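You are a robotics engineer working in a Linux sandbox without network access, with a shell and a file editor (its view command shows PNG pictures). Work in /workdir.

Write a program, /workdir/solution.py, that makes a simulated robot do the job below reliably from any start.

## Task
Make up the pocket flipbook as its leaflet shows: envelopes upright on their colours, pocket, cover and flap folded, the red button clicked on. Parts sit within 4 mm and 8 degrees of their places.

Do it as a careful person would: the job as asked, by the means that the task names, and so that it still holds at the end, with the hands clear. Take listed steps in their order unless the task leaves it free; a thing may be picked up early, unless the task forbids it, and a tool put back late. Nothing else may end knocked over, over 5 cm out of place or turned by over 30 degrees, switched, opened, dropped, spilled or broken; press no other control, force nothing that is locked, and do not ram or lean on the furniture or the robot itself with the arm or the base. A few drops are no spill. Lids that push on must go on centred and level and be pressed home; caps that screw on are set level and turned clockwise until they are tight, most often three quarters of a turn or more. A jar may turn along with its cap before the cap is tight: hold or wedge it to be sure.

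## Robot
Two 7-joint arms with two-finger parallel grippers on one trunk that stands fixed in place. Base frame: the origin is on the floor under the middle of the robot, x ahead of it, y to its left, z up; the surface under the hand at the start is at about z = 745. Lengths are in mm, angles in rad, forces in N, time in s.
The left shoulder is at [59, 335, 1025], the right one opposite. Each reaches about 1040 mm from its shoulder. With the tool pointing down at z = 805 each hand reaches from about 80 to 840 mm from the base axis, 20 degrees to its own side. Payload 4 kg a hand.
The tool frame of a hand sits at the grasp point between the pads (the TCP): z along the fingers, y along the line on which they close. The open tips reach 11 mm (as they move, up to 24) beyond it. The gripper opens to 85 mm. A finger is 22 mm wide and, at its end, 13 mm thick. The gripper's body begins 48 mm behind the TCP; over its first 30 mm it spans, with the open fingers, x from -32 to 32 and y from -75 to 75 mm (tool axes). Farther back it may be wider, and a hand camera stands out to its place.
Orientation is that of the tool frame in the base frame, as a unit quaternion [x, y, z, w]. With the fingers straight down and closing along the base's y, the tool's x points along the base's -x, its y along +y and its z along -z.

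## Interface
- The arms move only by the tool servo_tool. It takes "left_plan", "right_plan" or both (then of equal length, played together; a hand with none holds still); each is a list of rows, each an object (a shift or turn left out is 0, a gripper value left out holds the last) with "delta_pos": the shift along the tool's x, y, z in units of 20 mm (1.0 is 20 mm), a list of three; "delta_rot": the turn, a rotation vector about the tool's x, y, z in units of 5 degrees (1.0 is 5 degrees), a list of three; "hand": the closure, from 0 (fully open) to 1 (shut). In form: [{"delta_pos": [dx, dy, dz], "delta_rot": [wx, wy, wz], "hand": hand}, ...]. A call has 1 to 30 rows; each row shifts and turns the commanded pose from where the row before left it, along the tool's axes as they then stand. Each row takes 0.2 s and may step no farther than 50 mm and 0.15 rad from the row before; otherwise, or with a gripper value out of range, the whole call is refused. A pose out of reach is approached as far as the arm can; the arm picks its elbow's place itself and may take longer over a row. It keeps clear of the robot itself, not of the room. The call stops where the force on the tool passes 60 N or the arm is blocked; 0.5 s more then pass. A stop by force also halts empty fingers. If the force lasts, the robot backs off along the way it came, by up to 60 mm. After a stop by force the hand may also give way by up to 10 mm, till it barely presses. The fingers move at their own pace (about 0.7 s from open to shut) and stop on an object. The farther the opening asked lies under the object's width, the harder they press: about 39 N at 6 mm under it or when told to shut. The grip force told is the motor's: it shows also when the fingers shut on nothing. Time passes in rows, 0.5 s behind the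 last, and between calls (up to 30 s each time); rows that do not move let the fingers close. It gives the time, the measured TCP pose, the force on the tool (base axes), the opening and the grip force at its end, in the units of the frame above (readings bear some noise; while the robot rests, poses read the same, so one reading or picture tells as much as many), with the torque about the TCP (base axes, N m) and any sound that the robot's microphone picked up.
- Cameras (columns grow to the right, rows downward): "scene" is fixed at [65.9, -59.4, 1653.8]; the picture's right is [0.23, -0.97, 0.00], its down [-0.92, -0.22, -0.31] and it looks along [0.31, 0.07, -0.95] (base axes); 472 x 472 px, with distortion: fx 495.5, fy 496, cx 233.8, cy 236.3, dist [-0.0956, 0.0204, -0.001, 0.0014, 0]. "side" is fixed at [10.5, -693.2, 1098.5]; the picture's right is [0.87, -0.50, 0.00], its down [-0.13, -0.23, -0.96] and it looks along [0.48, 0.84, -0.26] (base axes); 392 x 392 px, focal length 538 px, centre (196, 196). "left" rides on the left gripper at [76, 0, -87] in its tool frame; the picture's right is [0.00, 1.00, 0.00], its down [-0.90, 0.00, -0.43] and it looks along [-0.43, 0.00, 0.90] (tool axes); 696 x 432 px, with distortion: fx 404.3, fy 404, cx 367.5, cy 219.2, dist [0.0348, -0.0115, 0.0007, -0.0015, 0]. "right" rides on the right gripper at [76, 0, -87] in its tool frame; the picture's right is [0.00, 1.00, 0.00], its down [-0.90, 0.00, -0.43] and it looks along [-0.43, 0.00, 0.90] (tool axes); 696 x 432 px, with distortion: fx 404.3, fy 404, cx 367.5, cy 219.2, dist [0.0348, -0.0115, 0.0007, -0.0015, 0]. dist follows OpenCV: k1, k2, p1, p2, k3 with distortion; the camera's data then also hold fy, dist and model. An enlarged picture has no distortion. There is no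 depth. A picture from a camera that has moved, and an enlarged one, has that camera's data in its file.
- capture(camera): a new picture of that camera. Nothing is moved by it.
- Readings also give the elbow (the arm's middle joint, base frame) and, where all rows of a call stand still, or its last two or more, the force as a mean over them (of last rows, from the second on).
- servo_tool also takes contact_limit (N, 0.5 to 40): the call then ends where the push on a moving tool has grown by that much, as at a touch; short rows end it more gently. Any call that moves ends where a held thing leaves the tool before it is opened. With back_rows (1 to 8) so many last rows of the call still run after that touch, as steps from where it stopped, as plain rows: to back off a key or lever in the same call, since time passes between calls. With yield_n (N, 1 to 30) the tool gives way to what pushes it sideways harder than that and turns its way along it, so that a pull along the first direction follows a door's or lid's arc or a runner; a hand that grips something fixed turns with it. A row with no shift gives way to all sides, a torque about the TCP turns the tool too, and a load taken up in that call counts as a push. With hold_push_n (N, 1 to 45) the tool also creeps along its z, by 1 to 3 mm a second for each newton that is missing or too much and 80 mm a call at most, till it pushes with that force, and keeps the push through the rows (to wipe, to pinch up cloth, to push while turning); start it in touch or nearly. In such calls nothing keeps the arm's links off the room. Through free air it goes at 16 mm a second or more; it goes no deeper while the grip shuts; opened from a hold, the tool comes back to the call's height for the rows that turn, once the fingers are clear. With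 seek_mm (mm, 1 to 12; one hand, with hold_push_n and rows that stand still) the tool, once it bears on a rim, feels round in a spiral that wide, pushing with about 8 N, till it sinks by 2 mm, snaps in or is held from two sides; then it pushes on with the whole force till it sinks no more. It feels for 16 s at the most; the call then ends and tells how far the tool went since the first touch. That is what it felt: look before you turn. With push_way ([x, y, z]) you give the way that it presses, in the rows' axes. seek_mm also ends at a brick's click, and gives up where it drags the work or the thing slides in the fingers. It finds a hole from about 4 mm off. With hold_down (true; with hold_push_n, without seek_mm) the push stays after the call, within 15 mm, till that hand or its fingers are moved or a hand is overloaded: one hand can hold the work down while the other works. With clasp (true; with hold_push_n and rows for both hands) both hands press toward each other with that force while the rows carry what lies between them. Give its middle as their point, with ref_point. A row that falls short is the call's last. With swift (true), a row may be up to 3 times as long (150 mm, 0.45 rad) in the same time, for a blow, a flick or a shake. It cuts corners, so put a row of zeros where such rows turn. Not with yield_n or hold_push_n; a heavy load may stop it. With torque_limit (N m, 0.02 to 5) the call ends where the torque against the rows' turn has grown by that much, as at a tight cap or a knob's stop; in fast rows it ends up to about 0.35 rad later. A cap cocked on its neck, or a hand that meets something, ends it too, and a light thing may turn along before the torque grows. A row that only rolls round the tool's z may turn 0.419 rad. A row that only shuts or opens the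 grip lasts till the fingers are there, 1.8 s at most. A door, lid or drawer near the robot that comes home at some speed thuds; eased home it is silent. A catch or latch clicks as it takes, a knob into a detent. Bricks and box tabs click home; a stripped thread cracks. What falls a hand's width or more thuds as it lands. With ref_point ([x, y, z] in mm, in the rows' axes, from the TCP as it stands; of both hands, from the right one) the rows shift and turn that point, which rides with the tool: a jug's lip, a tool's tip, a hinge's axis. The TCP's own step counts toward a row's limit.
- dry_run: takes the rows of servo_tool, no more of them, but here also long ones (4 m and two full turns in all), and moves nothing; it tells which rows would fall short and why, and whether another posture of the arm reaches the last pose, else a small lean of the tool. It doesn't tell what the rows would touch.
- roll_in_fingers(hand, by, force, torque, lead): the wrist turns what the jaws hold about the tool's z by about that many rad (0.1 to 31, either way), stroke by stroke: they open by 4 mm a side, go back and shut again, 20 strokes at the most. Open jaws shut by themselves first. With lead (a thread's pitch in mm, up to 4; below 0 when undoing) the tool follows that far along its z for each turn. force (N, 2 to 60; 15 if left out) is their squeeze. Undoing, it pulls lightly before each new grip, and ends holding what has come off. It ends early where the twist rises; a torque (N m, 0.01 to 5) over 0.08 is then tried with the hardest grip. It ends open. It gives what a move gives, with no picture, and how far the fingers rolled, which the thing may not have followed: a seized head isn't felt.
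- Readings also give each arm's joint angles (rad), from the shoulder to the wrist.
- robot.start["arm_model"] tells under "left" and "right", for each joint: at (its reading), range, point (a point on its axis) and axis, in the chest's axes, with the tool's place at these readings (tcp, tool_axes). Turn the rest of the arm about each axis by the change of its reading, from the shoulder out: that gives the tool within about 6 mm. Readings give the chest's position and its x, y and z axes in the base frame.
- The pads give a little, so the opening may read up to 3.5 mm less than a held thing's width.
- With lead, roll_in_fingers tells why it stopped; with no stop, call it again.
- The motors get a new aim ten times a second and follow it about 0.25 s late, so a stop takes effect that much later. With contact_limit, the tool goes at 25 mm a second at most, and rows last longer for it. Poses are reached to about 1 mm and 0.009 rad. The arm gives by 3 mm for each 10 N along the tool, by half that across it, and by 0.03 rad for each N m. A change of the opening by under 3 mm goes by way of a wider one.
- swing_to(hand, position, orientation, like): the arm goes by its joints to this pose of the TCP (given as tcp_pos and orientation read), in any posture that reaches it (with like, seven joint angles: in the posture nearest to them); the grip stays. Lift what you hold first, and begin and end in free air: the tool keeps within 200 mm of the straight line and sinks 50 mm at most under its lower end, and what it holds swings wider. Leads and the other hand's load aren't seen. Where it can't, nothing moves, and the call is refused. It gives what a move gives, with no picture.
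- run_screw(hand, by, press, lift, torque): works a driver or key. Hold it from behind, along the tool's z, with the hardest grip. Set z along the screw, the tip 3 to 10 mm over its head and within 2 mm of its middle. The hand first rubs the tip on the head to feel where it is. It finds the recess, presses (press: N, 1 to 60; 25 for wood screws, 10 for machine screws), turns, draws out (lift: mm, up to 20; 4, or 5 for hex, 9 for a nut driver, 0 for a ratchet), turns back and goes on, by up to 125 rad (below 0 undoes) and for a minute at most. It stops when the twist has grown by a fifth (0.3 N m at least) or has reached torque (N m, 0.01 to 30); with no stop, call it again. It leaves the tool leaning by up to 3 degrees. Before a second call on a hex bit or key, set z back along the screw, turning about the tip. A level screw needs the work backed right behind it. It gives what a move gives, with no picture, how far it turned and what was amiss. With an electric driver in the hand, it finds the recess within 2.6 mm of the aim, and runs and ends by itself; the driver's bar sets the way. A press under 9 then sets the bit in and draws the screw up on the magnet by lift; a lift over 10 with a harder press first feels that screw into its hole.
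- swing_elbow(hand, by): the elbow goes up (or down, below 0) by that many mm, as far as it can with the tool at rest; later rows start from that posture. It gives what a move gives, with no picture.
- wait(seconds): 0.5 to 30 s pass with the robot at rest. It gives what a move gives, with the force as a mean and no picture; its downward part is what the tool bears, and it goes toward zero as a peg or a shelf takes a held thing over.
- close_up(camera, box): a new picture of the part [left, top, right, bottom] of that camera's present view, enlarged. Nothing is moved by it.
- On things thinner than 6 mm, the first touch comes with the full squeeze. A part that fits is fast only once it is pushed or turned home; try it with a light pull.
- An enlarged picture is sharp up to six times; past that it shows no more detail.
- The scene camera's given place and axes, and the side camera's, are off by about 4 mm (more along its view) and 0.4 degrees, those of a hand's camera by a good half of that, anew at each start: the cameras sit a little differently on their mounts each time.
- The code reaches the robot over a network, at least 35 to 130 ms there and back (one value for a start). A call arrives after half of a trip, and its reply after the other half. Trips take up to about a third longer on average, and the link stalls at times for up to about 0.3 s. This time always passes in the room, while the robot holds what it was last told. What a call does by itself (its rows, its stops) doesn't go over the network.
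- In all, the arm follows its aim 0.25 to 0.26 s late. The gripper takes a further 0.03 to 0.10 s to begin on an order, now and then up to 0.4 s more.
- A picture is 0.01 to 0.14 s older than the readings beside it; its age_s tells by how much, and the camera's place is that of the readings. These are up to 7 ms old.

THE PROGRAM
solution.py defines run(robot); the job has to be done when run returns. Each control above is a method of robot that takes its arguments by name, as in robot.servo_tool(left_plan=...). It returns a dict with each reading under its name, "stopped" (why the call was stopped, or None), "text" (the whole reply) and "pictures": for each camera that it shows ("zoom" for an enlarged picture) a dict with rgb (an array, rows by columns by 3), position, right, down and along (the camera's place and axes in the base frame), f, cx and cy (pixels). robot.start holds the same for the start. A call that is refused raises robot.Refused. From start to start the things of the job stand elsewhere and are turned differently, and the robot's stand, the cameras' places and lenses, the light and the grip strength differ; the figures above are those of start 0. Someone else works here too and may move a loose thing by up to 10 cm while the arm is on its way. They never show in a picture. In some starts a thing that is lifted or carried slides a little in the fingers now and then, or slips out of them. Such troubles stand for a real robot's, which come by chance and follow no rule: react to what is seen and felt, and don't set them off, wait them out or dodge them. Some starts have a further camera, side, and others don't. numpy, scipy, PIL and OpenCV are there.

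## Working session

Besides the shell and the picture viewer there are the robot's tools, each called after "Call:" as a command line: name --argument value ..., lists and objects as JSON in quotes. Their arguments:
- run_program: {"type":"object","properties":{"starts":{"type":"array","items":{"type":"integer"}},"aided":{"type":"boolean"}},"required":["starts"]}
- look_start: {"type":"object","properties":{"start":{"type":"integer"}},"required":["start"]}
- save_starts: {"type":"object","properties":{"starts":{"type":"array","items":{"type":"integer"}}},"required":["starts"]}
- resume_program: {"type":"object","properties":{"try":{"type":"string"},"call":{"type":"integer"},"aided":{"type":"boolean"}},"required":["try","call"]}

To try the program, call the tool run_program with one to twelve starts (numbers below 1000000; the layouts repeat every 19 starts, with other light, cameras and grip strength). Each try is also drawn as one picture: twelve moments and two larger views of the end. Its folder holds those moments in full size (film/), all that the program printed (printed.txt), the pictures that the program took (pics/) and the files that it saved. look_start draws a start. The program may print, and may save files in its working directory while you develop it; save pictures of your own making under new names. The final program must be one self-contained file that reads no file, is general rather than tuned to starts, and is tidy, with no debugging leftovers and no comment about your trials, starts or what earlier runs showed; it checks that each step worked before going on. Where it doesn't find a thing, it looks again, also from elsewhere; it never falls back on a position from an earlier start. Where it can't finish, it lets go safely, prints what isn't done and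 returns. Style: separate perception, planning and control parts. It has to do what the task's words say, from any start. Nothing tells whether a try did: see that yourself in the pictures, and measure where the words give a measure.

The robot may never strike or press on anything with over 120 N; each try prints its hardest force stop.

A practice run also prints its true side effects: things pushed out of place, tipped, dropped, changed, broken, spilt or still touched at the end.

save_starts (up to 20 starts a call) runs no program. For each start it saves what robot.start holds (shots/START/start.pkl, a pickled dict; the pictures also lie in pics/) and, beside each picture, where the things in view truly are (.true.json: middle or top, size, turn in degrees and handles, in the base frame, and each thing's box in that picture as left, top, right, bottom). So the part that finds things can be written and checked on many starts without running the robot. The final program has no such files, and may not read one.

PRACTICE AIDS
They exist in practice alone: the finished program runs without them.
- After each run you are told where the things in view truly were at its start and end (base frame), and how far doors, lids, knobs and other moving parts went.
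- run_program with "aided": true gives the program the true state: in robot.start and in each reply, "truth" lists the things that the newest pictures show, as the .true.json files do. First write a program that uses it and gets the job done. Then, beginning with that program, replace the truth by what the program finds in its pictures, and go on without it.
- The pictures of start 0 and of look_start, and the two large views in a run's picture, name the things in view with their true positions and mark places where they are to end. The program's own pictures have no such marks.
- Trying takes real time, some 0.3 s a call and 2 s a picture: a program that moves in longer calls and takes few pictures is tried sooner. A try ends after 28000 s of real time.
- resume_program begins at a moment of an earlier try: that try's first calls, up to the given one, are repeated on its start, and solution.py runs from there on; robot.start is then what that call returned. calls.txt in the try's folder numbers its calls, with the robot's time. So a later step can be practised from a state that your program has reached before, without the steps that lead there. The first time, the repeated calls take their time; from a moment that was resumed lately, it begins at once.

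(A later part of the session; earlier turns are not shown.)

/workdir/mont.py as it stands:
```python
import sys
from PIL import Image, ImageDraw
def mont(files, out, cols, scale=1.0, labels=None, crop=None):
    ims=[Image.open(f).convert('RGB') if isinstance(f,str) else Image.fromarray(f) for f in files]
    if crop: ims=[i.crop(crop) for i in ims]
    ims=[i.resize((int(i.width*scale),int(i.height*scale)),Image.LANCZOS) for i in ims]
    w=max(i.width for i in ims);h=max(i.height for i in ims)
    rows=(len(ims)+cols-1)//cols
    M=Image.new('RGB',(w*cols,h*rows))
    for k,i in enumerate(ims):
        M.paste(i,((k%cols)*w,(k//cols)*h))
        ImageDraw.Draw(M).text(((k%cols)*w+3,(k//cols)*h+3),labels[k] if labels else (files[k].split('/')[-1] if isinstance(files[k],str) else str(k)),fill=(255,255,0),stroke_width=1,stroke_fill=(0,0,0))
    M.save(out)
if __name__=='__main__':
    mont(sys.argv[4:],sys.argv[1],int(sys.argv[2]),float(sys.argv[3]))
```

View /workdir/view/a.png

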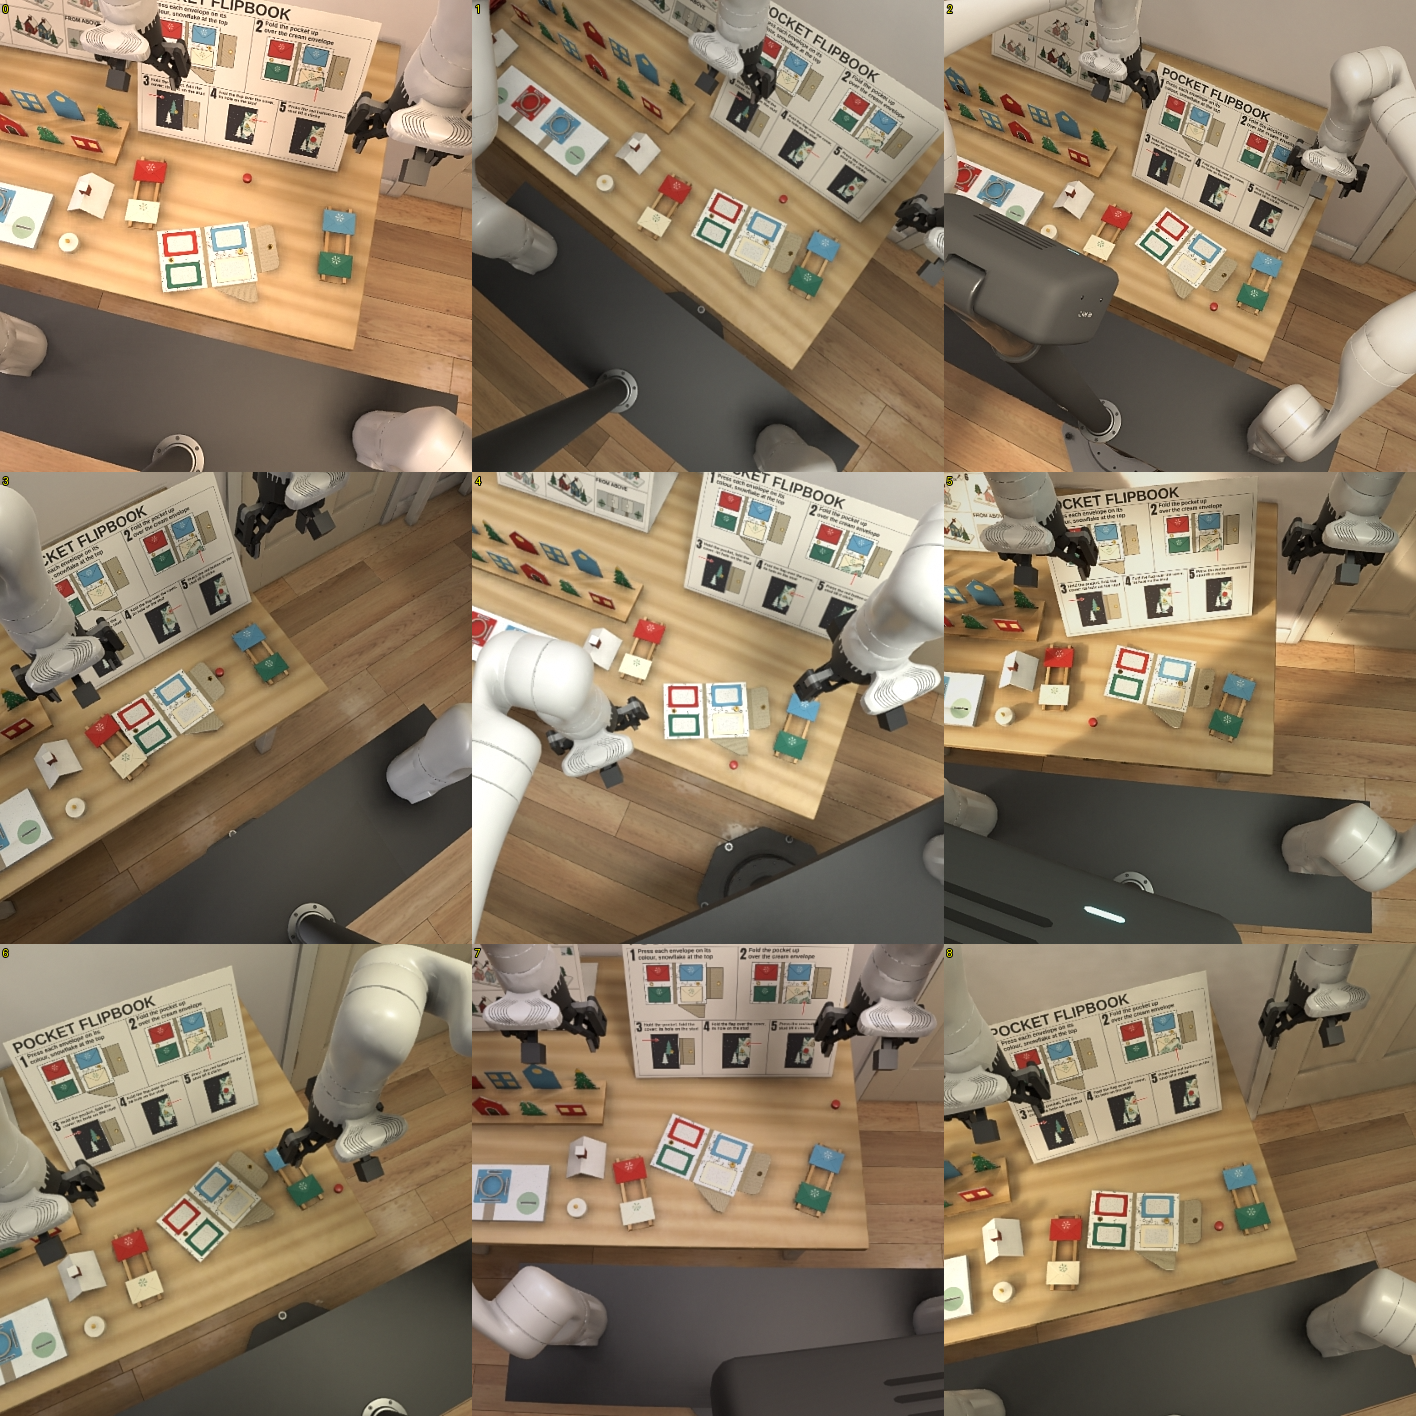

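View /workdir/view/b.png

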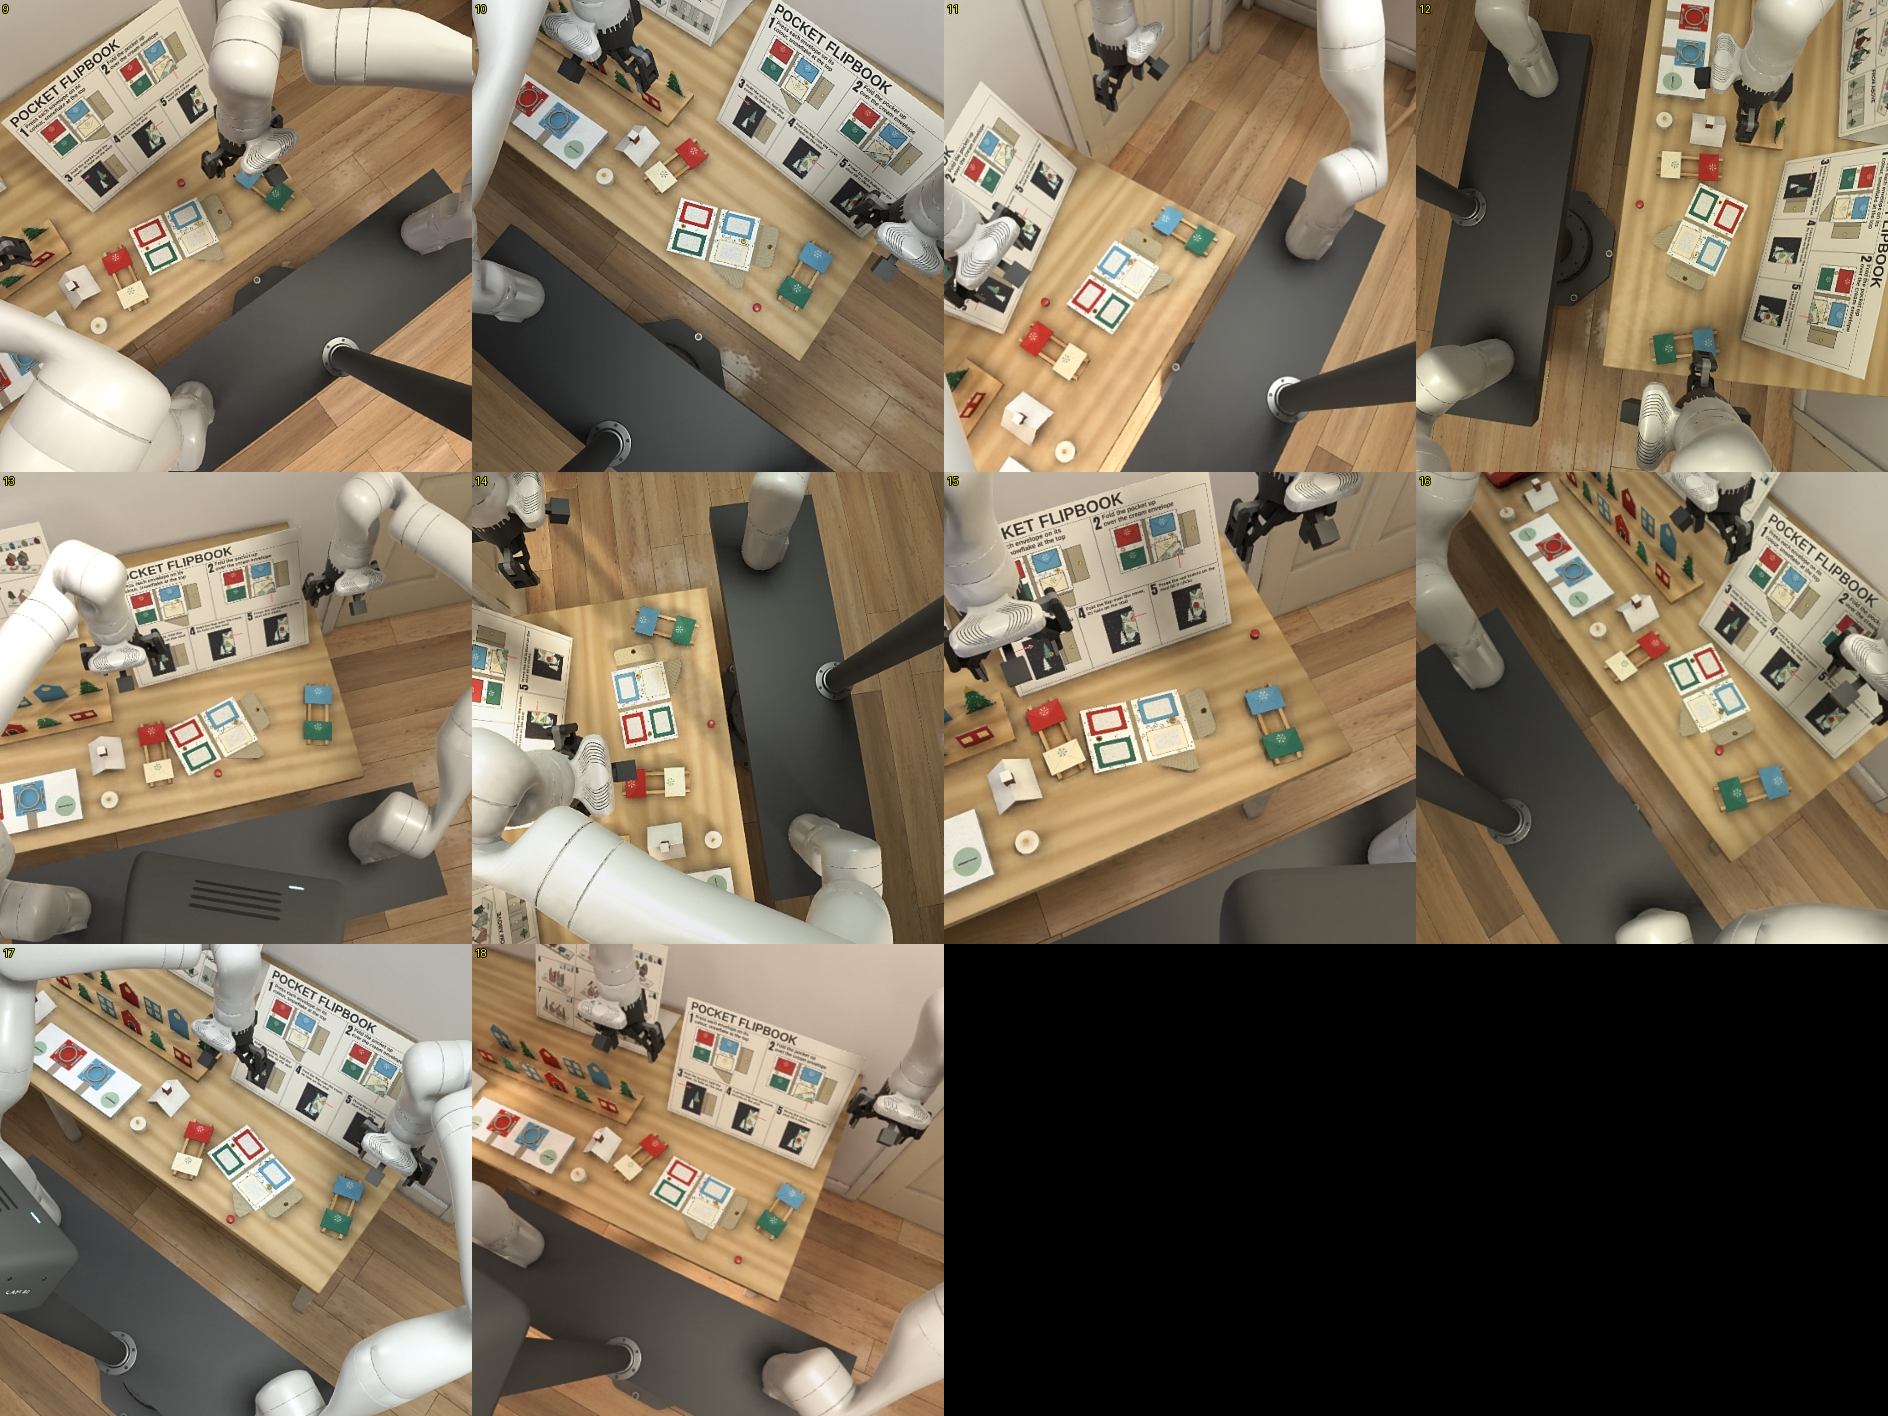

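```bash
cd /workdir; cat > lib0.py <<'E'
import numpy as np, json
from scipy.spatial.transform import Rotation as Rot
from PIL import Image
import pickle
def Rz(a): return Rot.from_euler('z',a,degrees=True).as_matrix()
def Rx(a): return Rot.from_euler('x',a,degrees=True).as_matrix()
def Ry(a): return Rot.from_euler('y',a,degrees=True).as_matrix()
DOWN=np.diag([-1.,1,-1])
class Bot:
    def __init__(s,robot):
        s.r=robot; s.last=dict(robot.start); s.n=0
    def upd(s,o):
        s.last.update({k:v for k,v in o.items()}); return o
    def pose(s,h):
        return np.array(s.last[h+'_tcp_pos']),Rot.from_quat(s.last[h+'_orientation']).as_matrix()
    def rows(s,p,R,way,step,rstep,hand=None):
        rows=[]
        for q,Q in way:
            q=np.array(q,float)
            rv=Rot.from_matrix(R.T@Q).as_rotvec()
            n=max(1,int(np.ceil(max(np.linalg.norm(q-p)/step,np.linalg.norm(rv)/rstep))))
            d=(q-p)/n
            for i in range(n):
                row={'delta_pos':list(R.T@d/20),'delta_rot':list(np.degrees(rv/n)/5)}
                if hand is not None: row['hand']=hand
                rows.append(row)
                R=R@Rot.from_rotvec(rv/n).as_matrix()
            p=q
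        return rows
    def go(s,h,q,Q=None,step=40,rstep=0.13,hand=None,**kw):
        p,R=s.pose(h)
        if Q is None: Q=R
        return s.path(h,[(q,Q)],step,rstep,hand,**kw)
    def path(s,h,way,step=40,rstep=0.13,hand=None,**kw):
        p,R=s.pose(h)
        rows=s.rows(p,R,way,step,rstep,hand)
        while rows:
            o=s.upd(s.r.servo_tool(**{h+'_plan':rows[:30]},**kw)); rows=rows[30:]
            if o['stopped']: print('STOP',o['stopped']); break
        return o
    def grip(s,h,v,n=1):
        return s.upd(s.r.servo_tool(**{h+'_plan':[{'hand':v}]*n}))
    def save(s,pic,name):
        Image.fromarray(pic['rgb']).save(name+'.png')
        pickle.dump({k:v for k,v in pic.items() if k!='rgb'},open(name+'.pkl','wb'))
    def shot(s,cam,name):
        o=s.r.capture(camera=cam); s.save(o['pictures'][cam],name); return o
    def zoom(s,cam,box,name):
        o=s.r.close_up(camera=cam,box=[int(b) for b in box]); s.save(o['pictures']['zoom'],name); return o
    def say(s,h,tag=''):
        L=s.last
        print(tag,'t',L['t'],h,L[h+'_tcp_pos'],'F',L[h+'_ft_force'],'w',L[h+'_gripper_width'],L[h+'_finger_force'])
def proj(pic,P):
    d=np.atleast_2d(P)-pic['position']
    x=d@pic['right']/(d@pic['along']);y=d@pic['down']/(d@pic['along'])
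    if 'dist' in pic:
        k1,k2,p1,p2,k3=pic['dist'];r2=x*x+y*y;k=1+k1*r2+k2*r2**2+k3*r2**3
        x,y=x*k+2*p1*x*y+p2*(r2+2*x*x),y*k+p1*(r2+2*y*y)+2*p2*x*y
    return np.c_[pic['cx']+pic['f']*x,pic['cy']+pic.get('fy',pic['f'])*y]
E
cat > exp.py <<'E'
def run(robot):
    b=Bot(robot)
    print([m for m in dir(robot) if not m.startswith('_')])
    print(robot.start.get('truth'))
    o=b.go('left',[450,350,1050]); print(o['text']); print(o.keys(), list(o['pictures']))
    o=b.go('right',[450,-350,1050])
    o=b.zoom('scene',[125,0,385,180],'leaf'); print(o['text'], {k:(v if k!='rgb' else v.shape) for k,v in o['pictures']['zoom'].items()})
    b.zoom('scene',[135,0,265,100],'leaf1')
    b.zoom('scene',[245,0,375,110],'leaf2')
    b.zoom('scene',[130,65,215,150],'leaf3')
    b.zoom('scene',[200,80,285,165],'leaf4')
    b.zoom('scene',[265,90,350,175],'leaf5')
    b.zoom('scene',[150,195,285,310],'book')
    b.zoom('side',[50,230,200,330],'bookside')
    b.zoom('side',[190,285,320,365],'restside')
    b.zoom('side',[210,245,260,285],'buttonside')
    o=b.go('right',[326,0,880],Rz(21)@DOWN@Ry(25.5)); print(o['text'])
    b.shot('right','h1')
    b.zoom('right',[200,100,500,400],'h1z')
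E
cat > mk.sh <<'E'
cat lib0.py ${1:-exp.py} > solution.py
E
sh mk.sh
```

```text
(no output)
```

Call:
run_program --starts '[0]' --aided true

```text
start 0: the program ran to its end; ended at 10 s after 15 calls; force stops 0; side effects: none; picture: runs/002_start0/film.png
truly, at the start (base frame, mm): scored flipbook middle [326.0, 0.0, 755.0], turned -69.0 degrees; hook-backed envelope middle [450.0, 196.0, 759.0], turned -83.0 degrees; hook-backed envelope middle [347.0, -198.0, 759.0], turned -85.0 degrees; hook-backed envelope middle [432.0, -191.0, 759.0], turned -85.0 degrees; hook-backed envelope middle [365.0, 185.0, 759.0], turned -83.0 degrees; closure button middle [485.0, 4.0, 751.0], turned -83.0 degrees; tall fir half middle [531.0, 310.0, 797.0], turned -90.0 degrees; pocket flipbook leaflet middle [636.0, 41.0, 878.0], turned -89.0 degrees; window wall middle [469.0, 330.0, 780.0], turned -90.0 degrees; envelope rest middle [407.0, 190.0, 751.0], turned 7.0 degrees; snowy roof middle [372.0, 298.0, 775.0], turned -90.0 degrees; gable wall middle [531.0, 394.0, 806.0], turned -90.0 degrees; short fir half middle [469.0, 414.0, 785.0], turned -90.0 degrees; envelope rest middle [390.0, -194.0, 751.0], turned 5.0 degrees; scored flipbook cover middle [292.0, 87.0, 751.0], turned to 6.9 degrees (shut 90.0, open 0.0); scored flipbook spine middle [308.0, 44.0, 746.0], turned to -0.0 degrees (shut 90.0, open 0.0)
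truly, at the end (base frame, mm): scored flipbook middle [326.0, 0.0, 755.0], turned -69.0 degrees; hook-backed envelope middle [450.0, 196.0, 759.0], turned -83.0 degrees; hook-backed envelope middle [347.0, -198.0, 759.0], turned -85.0 degrees; hook-backed envelope middle [432.0, -191.0, 759.0], turned -85.0 degrees; hook-backed envelope middle [365.0, 185.0, 759.0], turned -83.0 degrees; closure button middle [485.0, 4.0, 751.0], turned -83.0 degrees; scored flipbook spine middle [308.0, 44.0, 746.0], turned to -0.0 degrees (shut 90.0, open 0.0); scored flipbook wing middle [344.0, -45.0, 746.0], turned to -0.0 degrees (shut 90.0, open 0.0); scored flipbook closure flap middle [351.0, -66.0, 752.0], turned to 22.0 degrees (shut 90.0, open 0.0); scored flipbook gusset middle [268.0, -23.0, 746.0], turned to -0.0 degrees (shut 90.0, open 0.0); scored flipbook pocket middle [257.0, -40.0, 751.0], turned to 20.0 degrees (shut 90.0, open 0.0); scored flipbook cover middle [292.0, 87.0, 751.0], turned to 6.9 degrees (shut 90.0, open 0.0); envelope rest middle [390.0, -194.0, 751.0], turned 5.0 degrees; envelope rest middle [407.0, 190.0, 751.0], turned 7.0 degrees; gable wall middle [531.0, 394.0, 806.0], turned -90.0 degrees; window wall middle [469.0, 330.0, 780.0], turned -90.0 degrees
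truly, parts that move: scored flipbook cover turns from 90 (shut) to 0 (open) degrees: 6.9 at the start, 6.9 to 6.9 on the way, 6.9 at the end; scored flipbook spine turns from 90 (shut) to 0 (open) degrees: -0 at the start, -0 to -0 on the way, -0 at the end; scored flipbook wing turns from 90 (shut) to 0 (open) degrees: -0 at the start, -0 to -0 on the way, -0 at the end; scored flipbook closure flap turns from 90 (shut) to 0 (open) degrees: 22 at the start, 22 to 22 on the way, 22 at the end; scored flipbook gusset turns from 90 (shut) to 0 (open) degrees: -0 at the start, -0 to -0 on the way, -0 at the end; scored flipbook pocket turns from 90 (shut) to 0 (open) degrees: 20 at the start, 20 to 20 on the way, 20 at the end
': [90.0, 0.0]}, {'name': 'scored flipbook spine', 'centre': [308.0, 44.0, 746.0], 'moves': 'turns', 'axis': [0.93, 0.36, 0.0], 'pivot': [310.0, 40.0, 746.0], 'now': -0.0, 'shut_open': [90.0, 0.0]}]
t: 1.7
left_tcp_pos: [449.6, 350.4, 1050.2]
left_orientation: [0.0, 1.0, -0.001, 0.001]
left_ft_force: [0.8, -0.1, -0.8]
left_moment: [-0.03, 0.03, 0.02]
left_gripper_width: 84.9
left_finger_force: 0.0
left_joint angles: [-0.641, 0.284, -0.764, 1.597, 0.199, 1.339, 2.99]
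left_elbow: [145.1, 403.1, 1428.8]
right_tcp_pos: [414.2, -199.5, 1085.8]
right_orientation: [0.0, 1.0, 0.0, 0.0]
right_ft_force: [-0.2, -1.2, 0.7]
right_moment: [0.03, 0.0, 0.04]
right_gripper_width: 85.2
right_finger_force: 0.0
right_joint angles: [-0.475, 0.328, -1.131, 1.531, 0.297, 1.47, 2.477]
right_elbow: [170.5, -396.7, 1425.6]
left joints allow a turn about the tool's z of: [0.873, -6.283]
chest position: [-0.1, -0.0, 1025.0]
chest axes: [[1.0, 0.0001, 0.0], [-0.0001, 1.0, 0.0], [0.0, 0.0, 1.0]]
dict_keys(['stopped', 'text', 't', 'left_tcp_pos', 'left_orientation', 'left_ft_force', 'left_moment', 'left_gripper_width', 'left_finger_force', 'left_joint angles', 'left_elbow', 'right_tcp_pos', 'right_orientation', 'right_ft_force', 'right_moment', 'right_gripper_width', 'right_finger_force', 'right_joint angles', 'right_elbow', "left joints allow a turn about the tool's z of", 'chest position', 'chest axes', 'truth', 'pictures']) []
1.77 times; it has an f, cx and cy of its own {'position': array([  65.9,  -59.4, 1653.8]), 'right': array([ 0.2308, -0.973 ,  0.    ]), 'down': array([-0.9236, -0.2191, -0.3145]), 'along': array([ 0.306 ,  0.0726, -0.9493]), 'f': 875.3, 'cx': 197.5, 'cy': 443.1, 'age_s': 0.044, 'rgb': (472, 472, 3)}
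t: 9.7
left_tcp_pos: [449.9, 349.9, 1050.1]
left_orientation: [0.0, 1.0, 0.0, 0.001]
left_ft_force: [0.8, -0.4, 0.4]
left_moment: [0.0, 0.01, -0.01]
left_gripper_width: 84.9
left_finger_force: 0.0
left_joint angles: [-0.637, 0.286, -0.764, 1.595, 0.201, 1.34, 2.986]
left_elbow: [147.4, 404.8, 1430.2]
right_tcp_pos: [326.3, 0.2, 879.7]
right_orientation: [-0.177, 0.959, -0.04, -0.216]
right_ft_force: [0.4, -0.6, -0.4]
right_moment: [0.01, 0.03, 0.0]
right_gripper_width: 85.2
right_finger_force: 0.1
right_joint angles: [0.3, 0.948, -0.935, 1.408, 0.421, 1.452, 2.267]
right_elbow: [384.4, -238.9, 1276.0]
right joints allow a turn about the tool's z of: [6.283, -1.396]
chest position: [-0.1, -0.0, 1025.0]
chest axes: [[1.0, 0.0, 0.0], [0.0, 1.0, 0.0], [0.0, 0.0, 1.0]]
```

```bash
cd /workdir; ls -R runs/002_start0 | head -70; head -c 600 runs/002_start0/printed.txt; cat runs/002_start0/calls.txt; cd runs/002_start0; python3 ../../mont.py ../../view/a.png 3 1 leaf.png leaf1.png leaf2.png leaf3.png leaf4.png leaf5.png;  python3 ../../mont.py ../../view/b.png 3 1 book.png bookside.png restside.png buttonside.png h1.png h1z.png
```

```text
runs/002_start0:
book.pkl
book.png
bookside.pkl
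bookside.png
buttonside.pkl
buttonside.png
calls.txt
film
film.png
h1.pkl
h1.png
h1z.pkl
h1z.png
leaf.pkl
leaf.png
leaf1.pkl
leaf1.png
leaf2.pkl
leaf2.png
leaf3.pkl
leaf3.png
leaf4.pkl
leaf4.png
leaf5.pkl
leaf5.png
pics
printed.txt
restside.pkl
restside.png
solution.py

runs/002_start0/film:
00_0s.png
01_0s.png
02_0s.png
03_5s.png
04_5s.png
05_5s.png
06_5s.png
07_5s.png
08_5s.png
09_10s.png
10_10s.png
11_10s.png

runs/002_start0/pics:
000_left.json
000_left.png
000_right.json
000_right.png
000_scene.json
000_scene.png
000_side.json
000_side.png
003_zoom.json
003_zoom.png
004_zoom.json
004_zoom.png
005_zoom.json
005_zoom.png
006_zoom.json
006_zoom.png
007_zoom.json
007_zoom.png
008_zoom.json
008_zoom.png
010_zoom.json
010_zoom.png
011_zoom.json
['Refused', 'start']
[{'name': 'scored flipbook', 'centre': [326.0, 0.0, 755.0], 'size': [86.0, 120.0, 19.0], 'yaw': -69.0, 'tilt': 0, 'foot_top_z': [745.0, 764.0]}, {'name': 'hook-backed envelope', 'centre': [450.0, 196.0, 759.0], 'size': [62.0, 44.0, 3.0], 'yaw': -83.0, 'tilt': 0, 'foot_top_z': [758.0, 761.0]}, {'name': 'hook-backed envelope', 'centre': [347.0, -198.0, 759.0], 'size': [62.0, 44.0, 3.0], 'yaw': -85.0, 'tilt': 0, 'foot_top_z': [758.0, 761.0]}, {'name': 'hook-backed envelope', 'centre': [432.0, -191.0, 759.0], 'size': [62.0, 44.0, 3.0], 'yaw': -85.0, 'tilt': 0, 'foot_top_z': [71 1.7 s servo_tool
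2 3.9 s servo_tool
3 3.9 s close_up
4 4.2 s close_up
5 4.3 s close_up
6 4.7 s close_up
7 4.9 s close_up
8 5.2 s close_up
9 5.4 s close_up
10 5.6 s close_up
11 5.8 s close_up
12 6.0 s close_up
13 9.7 s servo_tool
14 9.7 s capture
15 10.0 s close_up
```

View /workdir/view/a.png

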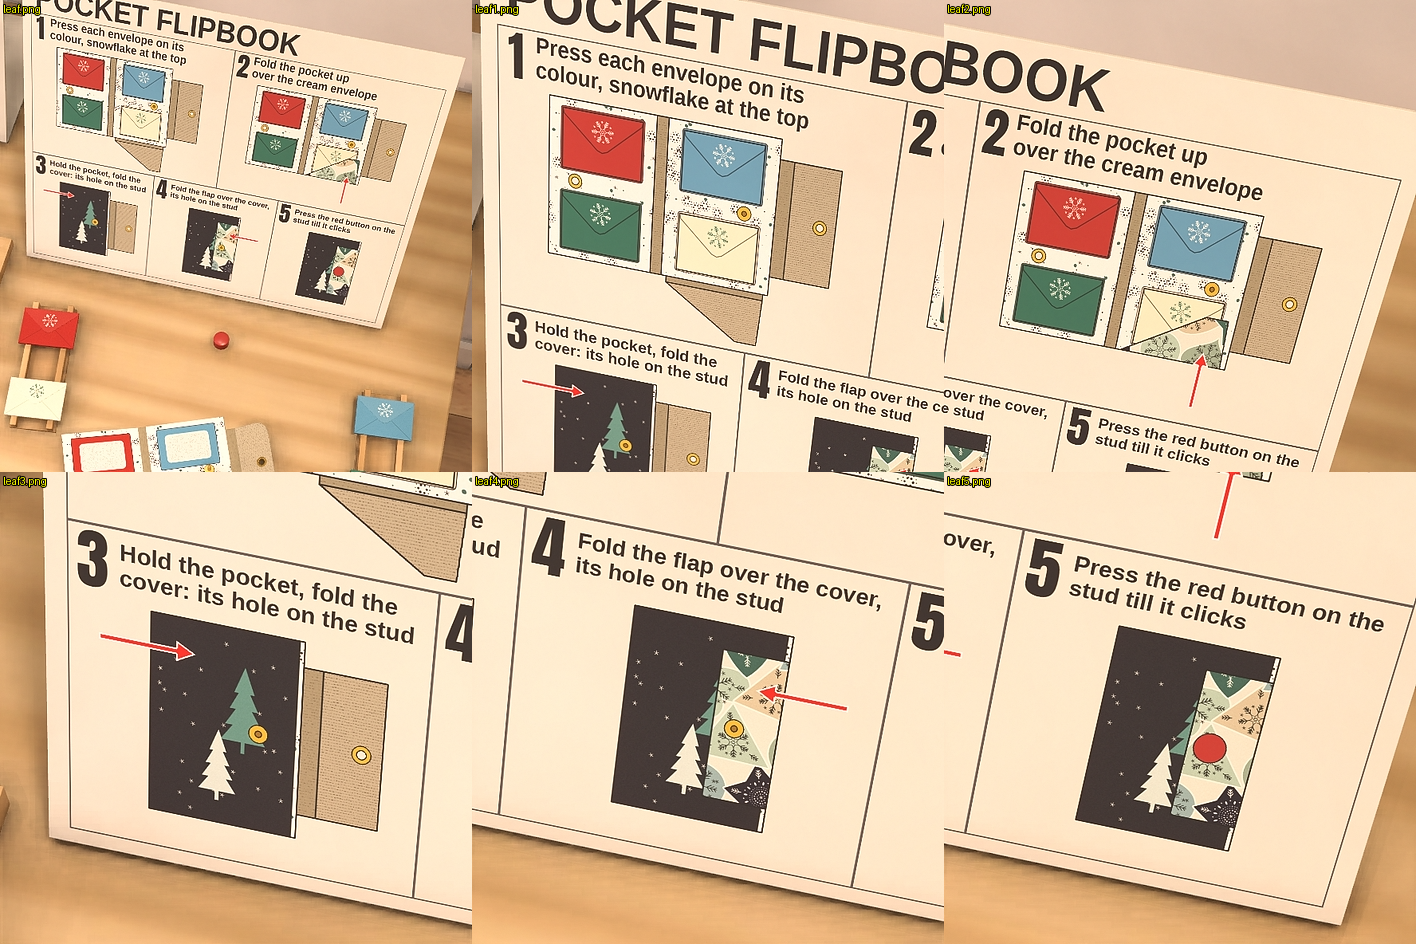

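View /workdir/view/b.png

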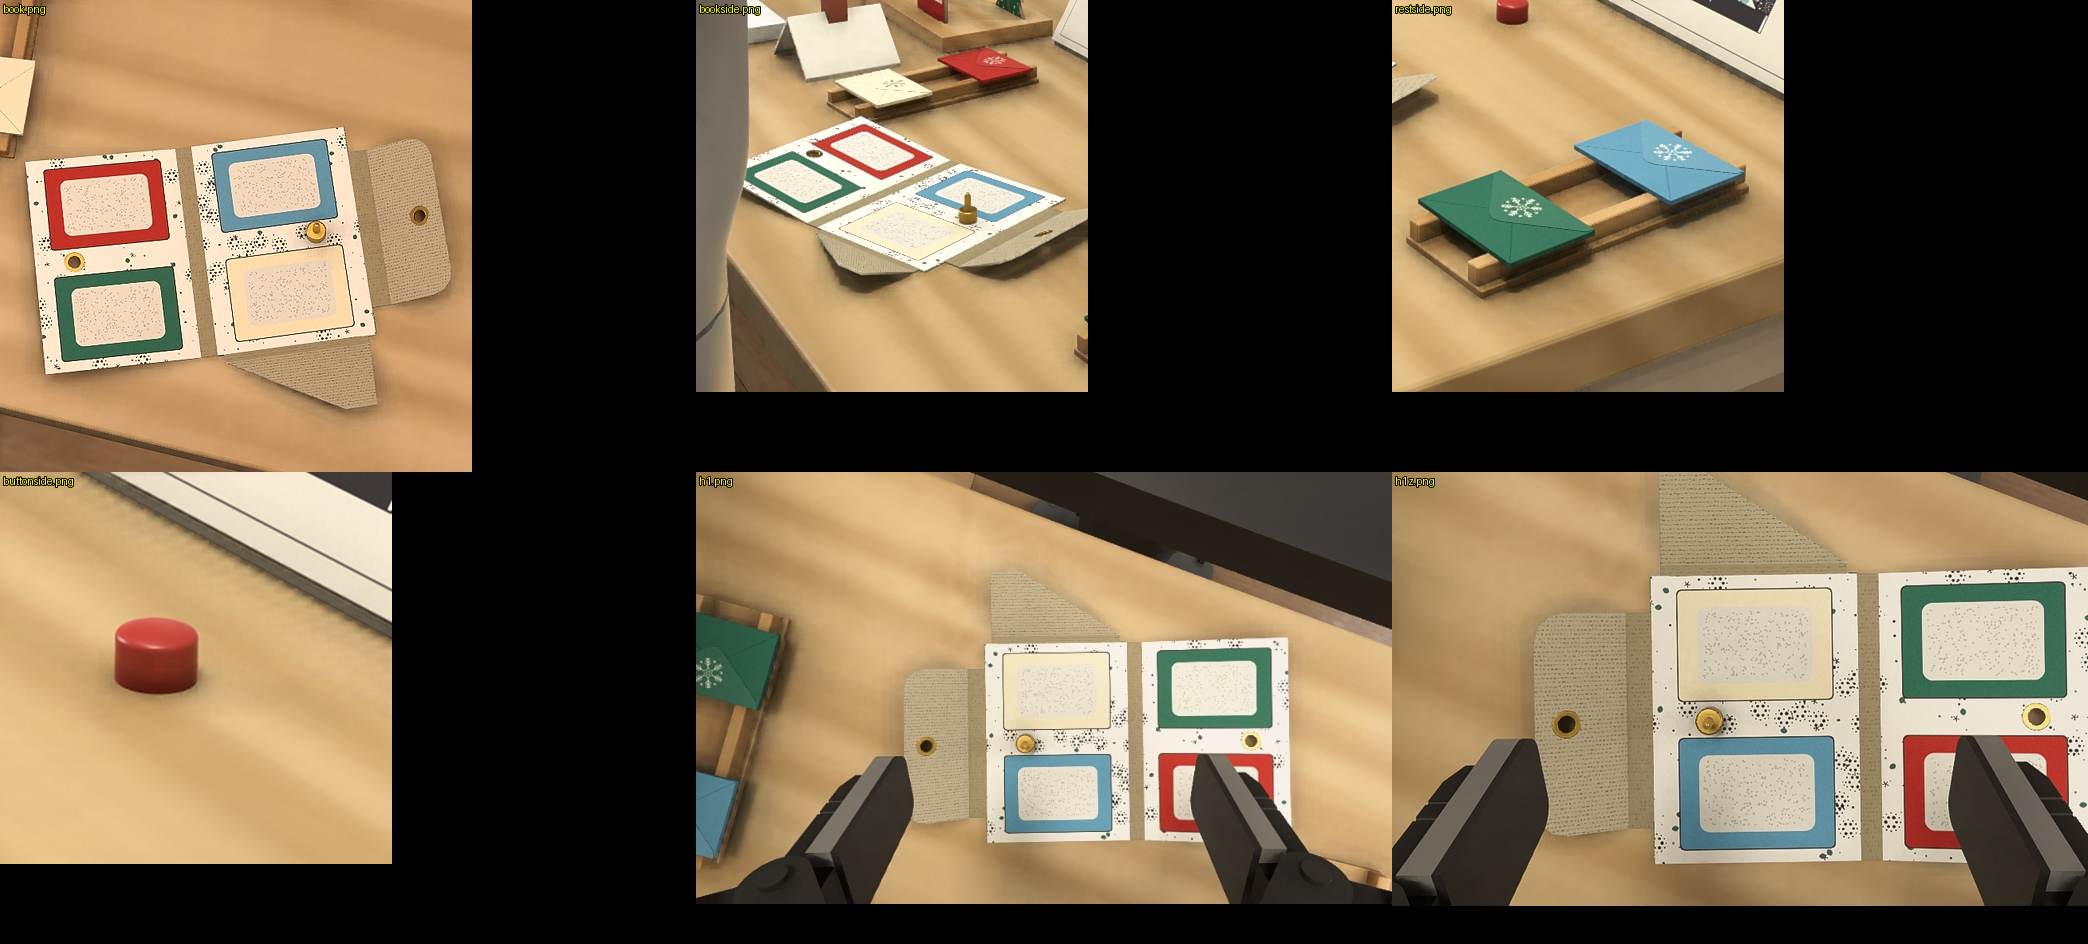

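```bash
cd /workdir; cat > exp.py <<'E'
def run(robot):
    b=Bot(robot)
    side=robot.start['pictures']['side']
    P=np.array([330,-250,1098.])
    d=P-side['position']; az=np.degrees(np.arctan2(d[1],d[0]))
    def zz(name,c,r):
        u,v=proj(side,c)[0]
        b.zoom('side',[u-r,v-r,u+r,v+r],name)
        pickle.dump(b.pose('right'),open(name+'.pose','wb'))
    P=np.array([330,-250,1020.])
    for k,(yaw,hand) in enumerate([(az,0),(az,0.3),(az,1),(az-90,1)]):
        b.go('right',P,Rz(yaw)@DOWN,hand=hand); b.grip('right',hand,3); b.say('right')
        zz(f'g{k}',P+[0,0,0],45)
        zz(f'G{k}',P+[0,0,75],115)
    # tip reach
    for hand in (1,0.75,0.5,0.3,0.15,0):
        b.go('right',[400,-110,800],Rz(90-21)@DOWN if 0 else Rz(80)@DOWN,hand=hand); b.grip('right',hand,3)
        b.go('right',[400,-110,775])
        o=b.go('right',[400,-110,745],step=2,contact_limit=3); b.say('right',f'touch {hand}')
        if hand==1: print(o['text'])
    b.go('right',[400,-110,850])
    R=Rz(21)@DOWN@Ry(25.5)
    u=np.array([np.cos(np.radians(-69)),np.sin(np.radians(-69)),0]);v=np.array([-u[1],u[0],0])
    for k,(a,c) in enumerate([(-30,20),(-30,90),(40,60)]):
        b.go('right',np.array([326,0,900])+a*u+c*v,R); b.grip('right',0,2)
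        o=b.shot('right',f'b{k}'); pic=o['pictures']['right']
        x,y=proj(pic,np.array([326,0,746])-25*u-15*v)[0]
        b.zoom('right',[x-210,max(0,y-130),x+210,y+130],f'bz{k}')
        for j,a2 in enumerate((-93,30)):
          for i,c2 in enumerate((-50,30)):
            x,y=proj(pic,np.array([326,0,746])+a2*u+c2*v)[0]
            b.zoom('right',[x-120,max(0,y-75),x+120,y+75],f'bz{k}_{j}{i}')
E
sh mk.sh
```

```text
(no output)
```

Call:
run_program --starts '[0]'

```text
start 0: the program crashed; ended at 4 s after 4 calls; force stops 0; side effects: none; picture: runs/003_start0/film.png
truly, at the start (base frame, mm): scored flipbook middle [326.0, 0.0, 755.0], turned -69.0 degrees; hook-backed envelope middle [450.0, 196.0, 759.0], turned -83.0 degrees; hook-backed envelope middle [347.0, -198.0, 759.0], turned -85.0 degrees; hook-backed envelope middle [432.0, -191.0, 759.0], turned -85.0 degrees; hook-backed envelope middle [365.0, 185.0, 759.0], turned -83.0 degrees; closure button middle [485.0, 4.0, 751.0], turned -83.0 degrees; tall fir half middle [531.0, 310.0, 797.0], turned -90.0 degrees; pocket flipbook leaflet middle [636.0, 41.0, 878.0], turned -89.0 degrees; window wall middle [469.0, 330.0, 780.0], turned -90.0 degrees; envelope rest middle [407.0, 190.0, 751.0], turned 7.0 degrees; snowy roof middle [372.0, 298.0, 775.0], turned -90.0 degrees; gable wall middle [531.0, 394.0, 806.0], turned -90.0 degrees; short fir half middle [469.0, 414.0, 785.0], turned -90.0 degrees; envelope rest middle [390.0, -194.0, 751.0], turned 5.0 degrees; scored flipbook cover middle [292.0, 87.0, 751.0], turned to 6.9 degrees (shut 90.0, open 0.0); scored flipbook spine middle [308.0, 44.0, 746.0], turned to -0.0 degrees (shut 90.0, open 0.0)
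truly, at the end (base frame, mm): scored flipbook middle [326.0, 0.0, 755.0], turned -69.0 degrees; hook-backed envelope middle [450.0, 196.0, 759.0], turned -83.0 degrees; hook-backed envelope middle [347.0, -198.0, 759.0], turned -85.0 degrees; hook-backed envelope middle [432.0, -191.0, 759.0], turned -85.0 degrees; hook-backed envelope middle [365.0, 185.0, 759.0], turned -83.0 degrees; closure button middle [485.0, 4.0, 751.0], turned -83.0 degrees; tall fir half middle [531.0, 310.0, 797.0], turned -90.0 degrees; pocket flipbook leaflet middle [636.0, 41.0, 878.0], turned -89.0 degrees; window wall middle [469.0, 330.0, 780.0], turned -90.0 degrees; envelope rest middle [407.0, 190.0, 751.0], turned 7.0 degrees; snowy roof middle [372.0, 298.0, 775.0], turned -90.0 degrees; envelope rest middle [390.0, -194.0, 751.0], turned 5.0 degrees; gable wall middle [531.0, 394.0, 806.0], turned -90.0 degrees; short fir half middle [469.0, 414.0, 785.0], turned -90.0 degrees; scored flipbook closure flap middle [351.0, -66.0, 752.0], turned to 22.0 degrees (shut 90.0, open 0.0); scored flipbook cover middle [292.0, 87.0, 751.0], turned to 6.9 degrees (shut 90.0, open 0.0)
truly, parts that move: scored flipbook cover turns from 90 (shut) to 0 (open) degrees: 6.9 at the start, 6.9 to 6.9 on the way, 6.9 at the end; scored flipbook spine turns from 90 (shut) to 0 (open) degrees: -0 at the start, -0 to -0 on the way, -0 at the end; scored flipbook closure flap turns from 90 (shut) to 0 (open) degrees: 22 at the start, 22 to 22 on the way, 22 at the end
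 t 3.4 right [330.3, -249.6, 1020.5] F [0.3, -0.1, 0.2] w 85.2 0.0
Traceback (most recent call last):
  File "solution.py", line 73, in run
    zz(f'G{k}',P+[0,0,75],115)
    ~~^^^^^^^^^^^^^^^^^^^^^^^^
  File "solution.py", line 67, in zz
    b.zoom('side',[u-r,v-r,u+r,v+r],name)
    ~~~~~~^^^^^^^^^^^^^^^^^^^^^^^^^^^^^^^
  File "solution.py", line 49, in zoom
    o=s.r.close_up(camera=cam,box=[int(b) for b in box]); s.save(o['pictures']['zoom'],name); return o
Refused: -61 is not a number from 0 to 392
```

```bash
cd /workdir; python3 - <<'E'
s=open('lib0.py').read()
s=s.replace("""        o=s.r.close_up(""","""        H,W=s.r.start['pictures'][cam]['rgb'].shape[:2]
        box=np.clip(box,0,[W,H,W,H])
        o=s.r.close_up(""")
open('lib0.py','w').write(s)
E
sed -i 's/P=np.array(\[330,-250,1020.\])/P=np.array([300,-250,900.])/; s/P=np.array(\[330,-250,1098.\])/P=np.array([300,-250,900.])/' exp.py; sh mk.sh
```

```text
(no output)
```

Call:
run_program --starts '[0]' --aided true

```text
start 0: the program ran to its end; ended at 61 s after 65 calls; force stops 0; side effects: none; picture: runs/004_start0/film.png
truly, at the start (base frame, mm): scored flipbook middle [326.0, 0.0, 755.0], turned -69.0 degrees; hook-backed envelope middle [450.0, 196.0, 759.0], turned -83.0 degrees; hook-backed envelope middle [347.0, -198.0, 759.0], turned -85.0 degrees; hook-backed envelope middle [432.0, -191.0, 759.0], turned -85.0 degrees; hook-backed envelope middle [365.0, 185.0, 759.0], turned -83.0 degrees; closure button middle [485.0, 4.0, 751.0], turned -83.0 degrees; tall fir half middle [531.0, 310.0, 797.0], turned -90.0 degrees; pocket flipbook leaflet middle [636.0, 41.0, 878.0], turned -89.0 degrees; window wall middle [469.0, 330.0, 780.0], turned -90.0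 degrees; envelope rest middle [407.0, 190.0, 751.0], turned 7.0 degrees; snowy roof middle [372.0, 298.0, 775.0], turned -90.0 degrees; gable wall middle [531.0, 394.0, 806.0], turned -90.0 degrees; short fir half middle [469.0, 414.0, 785.0], turned -90.0 degrees; envelope rest middle [390.0, -194.0, 751.0], turned 5.0 degrees; scored flipbook cover middle [292.0, 87.0, 751.0], turned to 6.9 degrees (shut 90.0, open 0.0); scored flipbook spine middle [308.0, 44.0, 746.0], turned to -0.0 degrees (shut 90.0, open 0.0)
truly, at the end (base frame, mm): scored flipbook middle [326.0, 0.0, 755.0], turned -69.0 degrees; hook-backed envelope middle [450.0, 196.0, 759.0], turned -83.0 degrees; hook-backed envelope middle [347.0, -198.0, 759.0], turned -85.0 degrees; hook-backed envelope middle [432.0, -191.0, 759.0], turned -85.0 degrees; hook-backed envelope middle [365.0, 185.0, 759.0], turned -83.0 degrees; closure button middle [485.0, 4.0, 751.0], turned -83.0 degrees; scored flipbook closure flap middle [351.0, -66.0, 752.0], turned to 22.0 degrees (shut 90.0, open 0.0); scored flipbook wing middle [344.0, -45.0, 746.0], turned to -0.0 degrees (shut 90.0, open 0.0); scored flipbook spine middle [308.0, 44.0, 746.0], turned to -0.0 degrees (shut 90.0, open 0.0); scored flipbook gusset middle [268.0, -23.0, 746.0], turned to -0.0 degrees (shut 90.0, open 0.0); scored flipbook pocket middle [257.0, -40.0, 751.0], turned to 20.0 degrees (shut 90.0, open 0.0); scored flipbook cover middle [292.0, 87.0, 751.0], turned to 6.9 degrees (shut 90.0, open 0.0); envelope rest middle [390.0, -194.0, 751.0], turned 5.0 degrees; tall fir half middle [531.0, 310.0, 797.0], turned -90.0 degrees; pocket flipbook leaflet middle [636.0, 41.0, 878.0], turned -89.0 degrees; envelope rest middle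 [407.0, 190.0, 751.0], turned 7.0 degrees
truly, parts that move: scored flipbook cover turns from 90 (shut) to 0 (open) degrees: 6.9 at the start, 6.9 to 6.9 on the way, 6.9 at the end; scored flipbook spine turns from 90 (shut) to 0 (open) degrees: -0 at the start, -0 to -0 on the way, -0 at the end; scored flipbook closure flap turns from 90 (shut) to 0 (open) degrees: 22 at the start, 22 to 22 on the way, 22 at the end; scored flipbook wing turns from 90 (shut) to 0 (open) degrees: -0 at the start, -0 to -0 on the way, -0 at the end; scored flipbook pocket turns from 90 (shut) to 0 (open) degrees: 20 at the start, 20 to 20 on the way, 20 at the end; scored flipbook gusset turns from 90 (shut) to 0 (open) degrees: -0 at the start, -0 to -0 on the way, -0 at the end
.0] F [0.2, 0.1, -0.5] w 0.0 28.2
 t 13.4 right [299.6, -250.4, 899.9] F [0.0, 0.0, 0.3] w 0.0 27.5
STOP stopped in row 5 (right hand): the force on the tool changed by as much as was asked; the commanded pose now lies on the row's line, as far along as the tool got
touch 1 t 21.2 right [399.9, -109.7, 768.9] F [-0.5, -0.1, 0.9] w 0.0 27.9
t: 21.2
left_tcp_pos: [512.0, 182.8, 988.9]
left_orientation: [0.0, 1.0, 0.0, 0.001]
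left_ft_force: [0.4, 0.3, 0.4]
left_moment: [0.0, 0.02, 0.0]
left_gripper_width: 84.9
left_finger_force: 0.1
left_joint angles: [-0.127, 0.541, -0.717, 1.459, 0.361, 1.276, 2.519]
left_elbow: [270.3, 364.1, 1388.3]
right_tcp_pos: [399.9, -109.7, 768.9]
right_orientation: [-0.643, 0.766, 0.001, 0.001]
right_ft_force: [-0.5, -0.1, 0.9]
right_moment: [0.0, -0.01, -0.02]
right_gripper_width: 0.0
right_finger_force: 27.9
right_joint angles: [-0.122, 1.066, -1.162, 1.972, 1.206, 1.033, 2.894]
right_elbow: [420.7, -385.1, 1232.1]
right joints allow a turn about the tool's z of: [6.283, -0.175]
chest position: [-0.1, -0.0, 1025.0]
chest axes: [[1.0, 0.0, 0.0], [0.0, 1.0, 0.0], [0.0, 0.0, 1.0]]
stopped in row 5 (right hand): the force on the tool changed by as much as was asked; the commanded pose now lies on the row's line, as far along as the tool got
STOP stopped in row 5 (right hand): the force on the tool changed by as much as was asked; the commanded pose now lies on the row's line, as far along as the tool got
touch 0.75 t 25.5 right [400.9, -110.1, 769.0] F [-0.3, -0.6, 0.3] w 20.8 0.1
STOP stopped in row 6 (right hand): the force on the tool changed by as much as was asked; the commanded pose now lies on the row's line, as far along as the tool got
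touch 0.5 t 30.5 right [399.2, -110.2, 767.1] F [-0.5, -0.4, 0.9] w 43.0 0.0
STOP stopped in row 7 (right hand): the force on the tool changed by as much as was asked; the commanded pose now lies on the row's line, as far along as the tool got
touch 0.3 t 35.2 right [400.1, -111.2, 764.0] F [0.1, 0.1, 0.0] w 60.1 0.1
STOP stopped in row 9 (right hand): the force on the tool changed by as much as was asked; the commanded pose now lies on the row's line, as far along as the tool got
touch 0.15 t 40.9 right [401.0, -110.0, 760.3] F [0.1, 0.3, 0.0] w 73.0 0.1
STOP stopped in row 12 (right hand): the force on the tool changed by as much as was asked; the commanded pose now lies on the row's line, as far along as the tool got
touch 0 t 46.6 right [400.3, -110.0, 755.8] F [0.0, -0.6, 0.8] w 84.9 0.5
```

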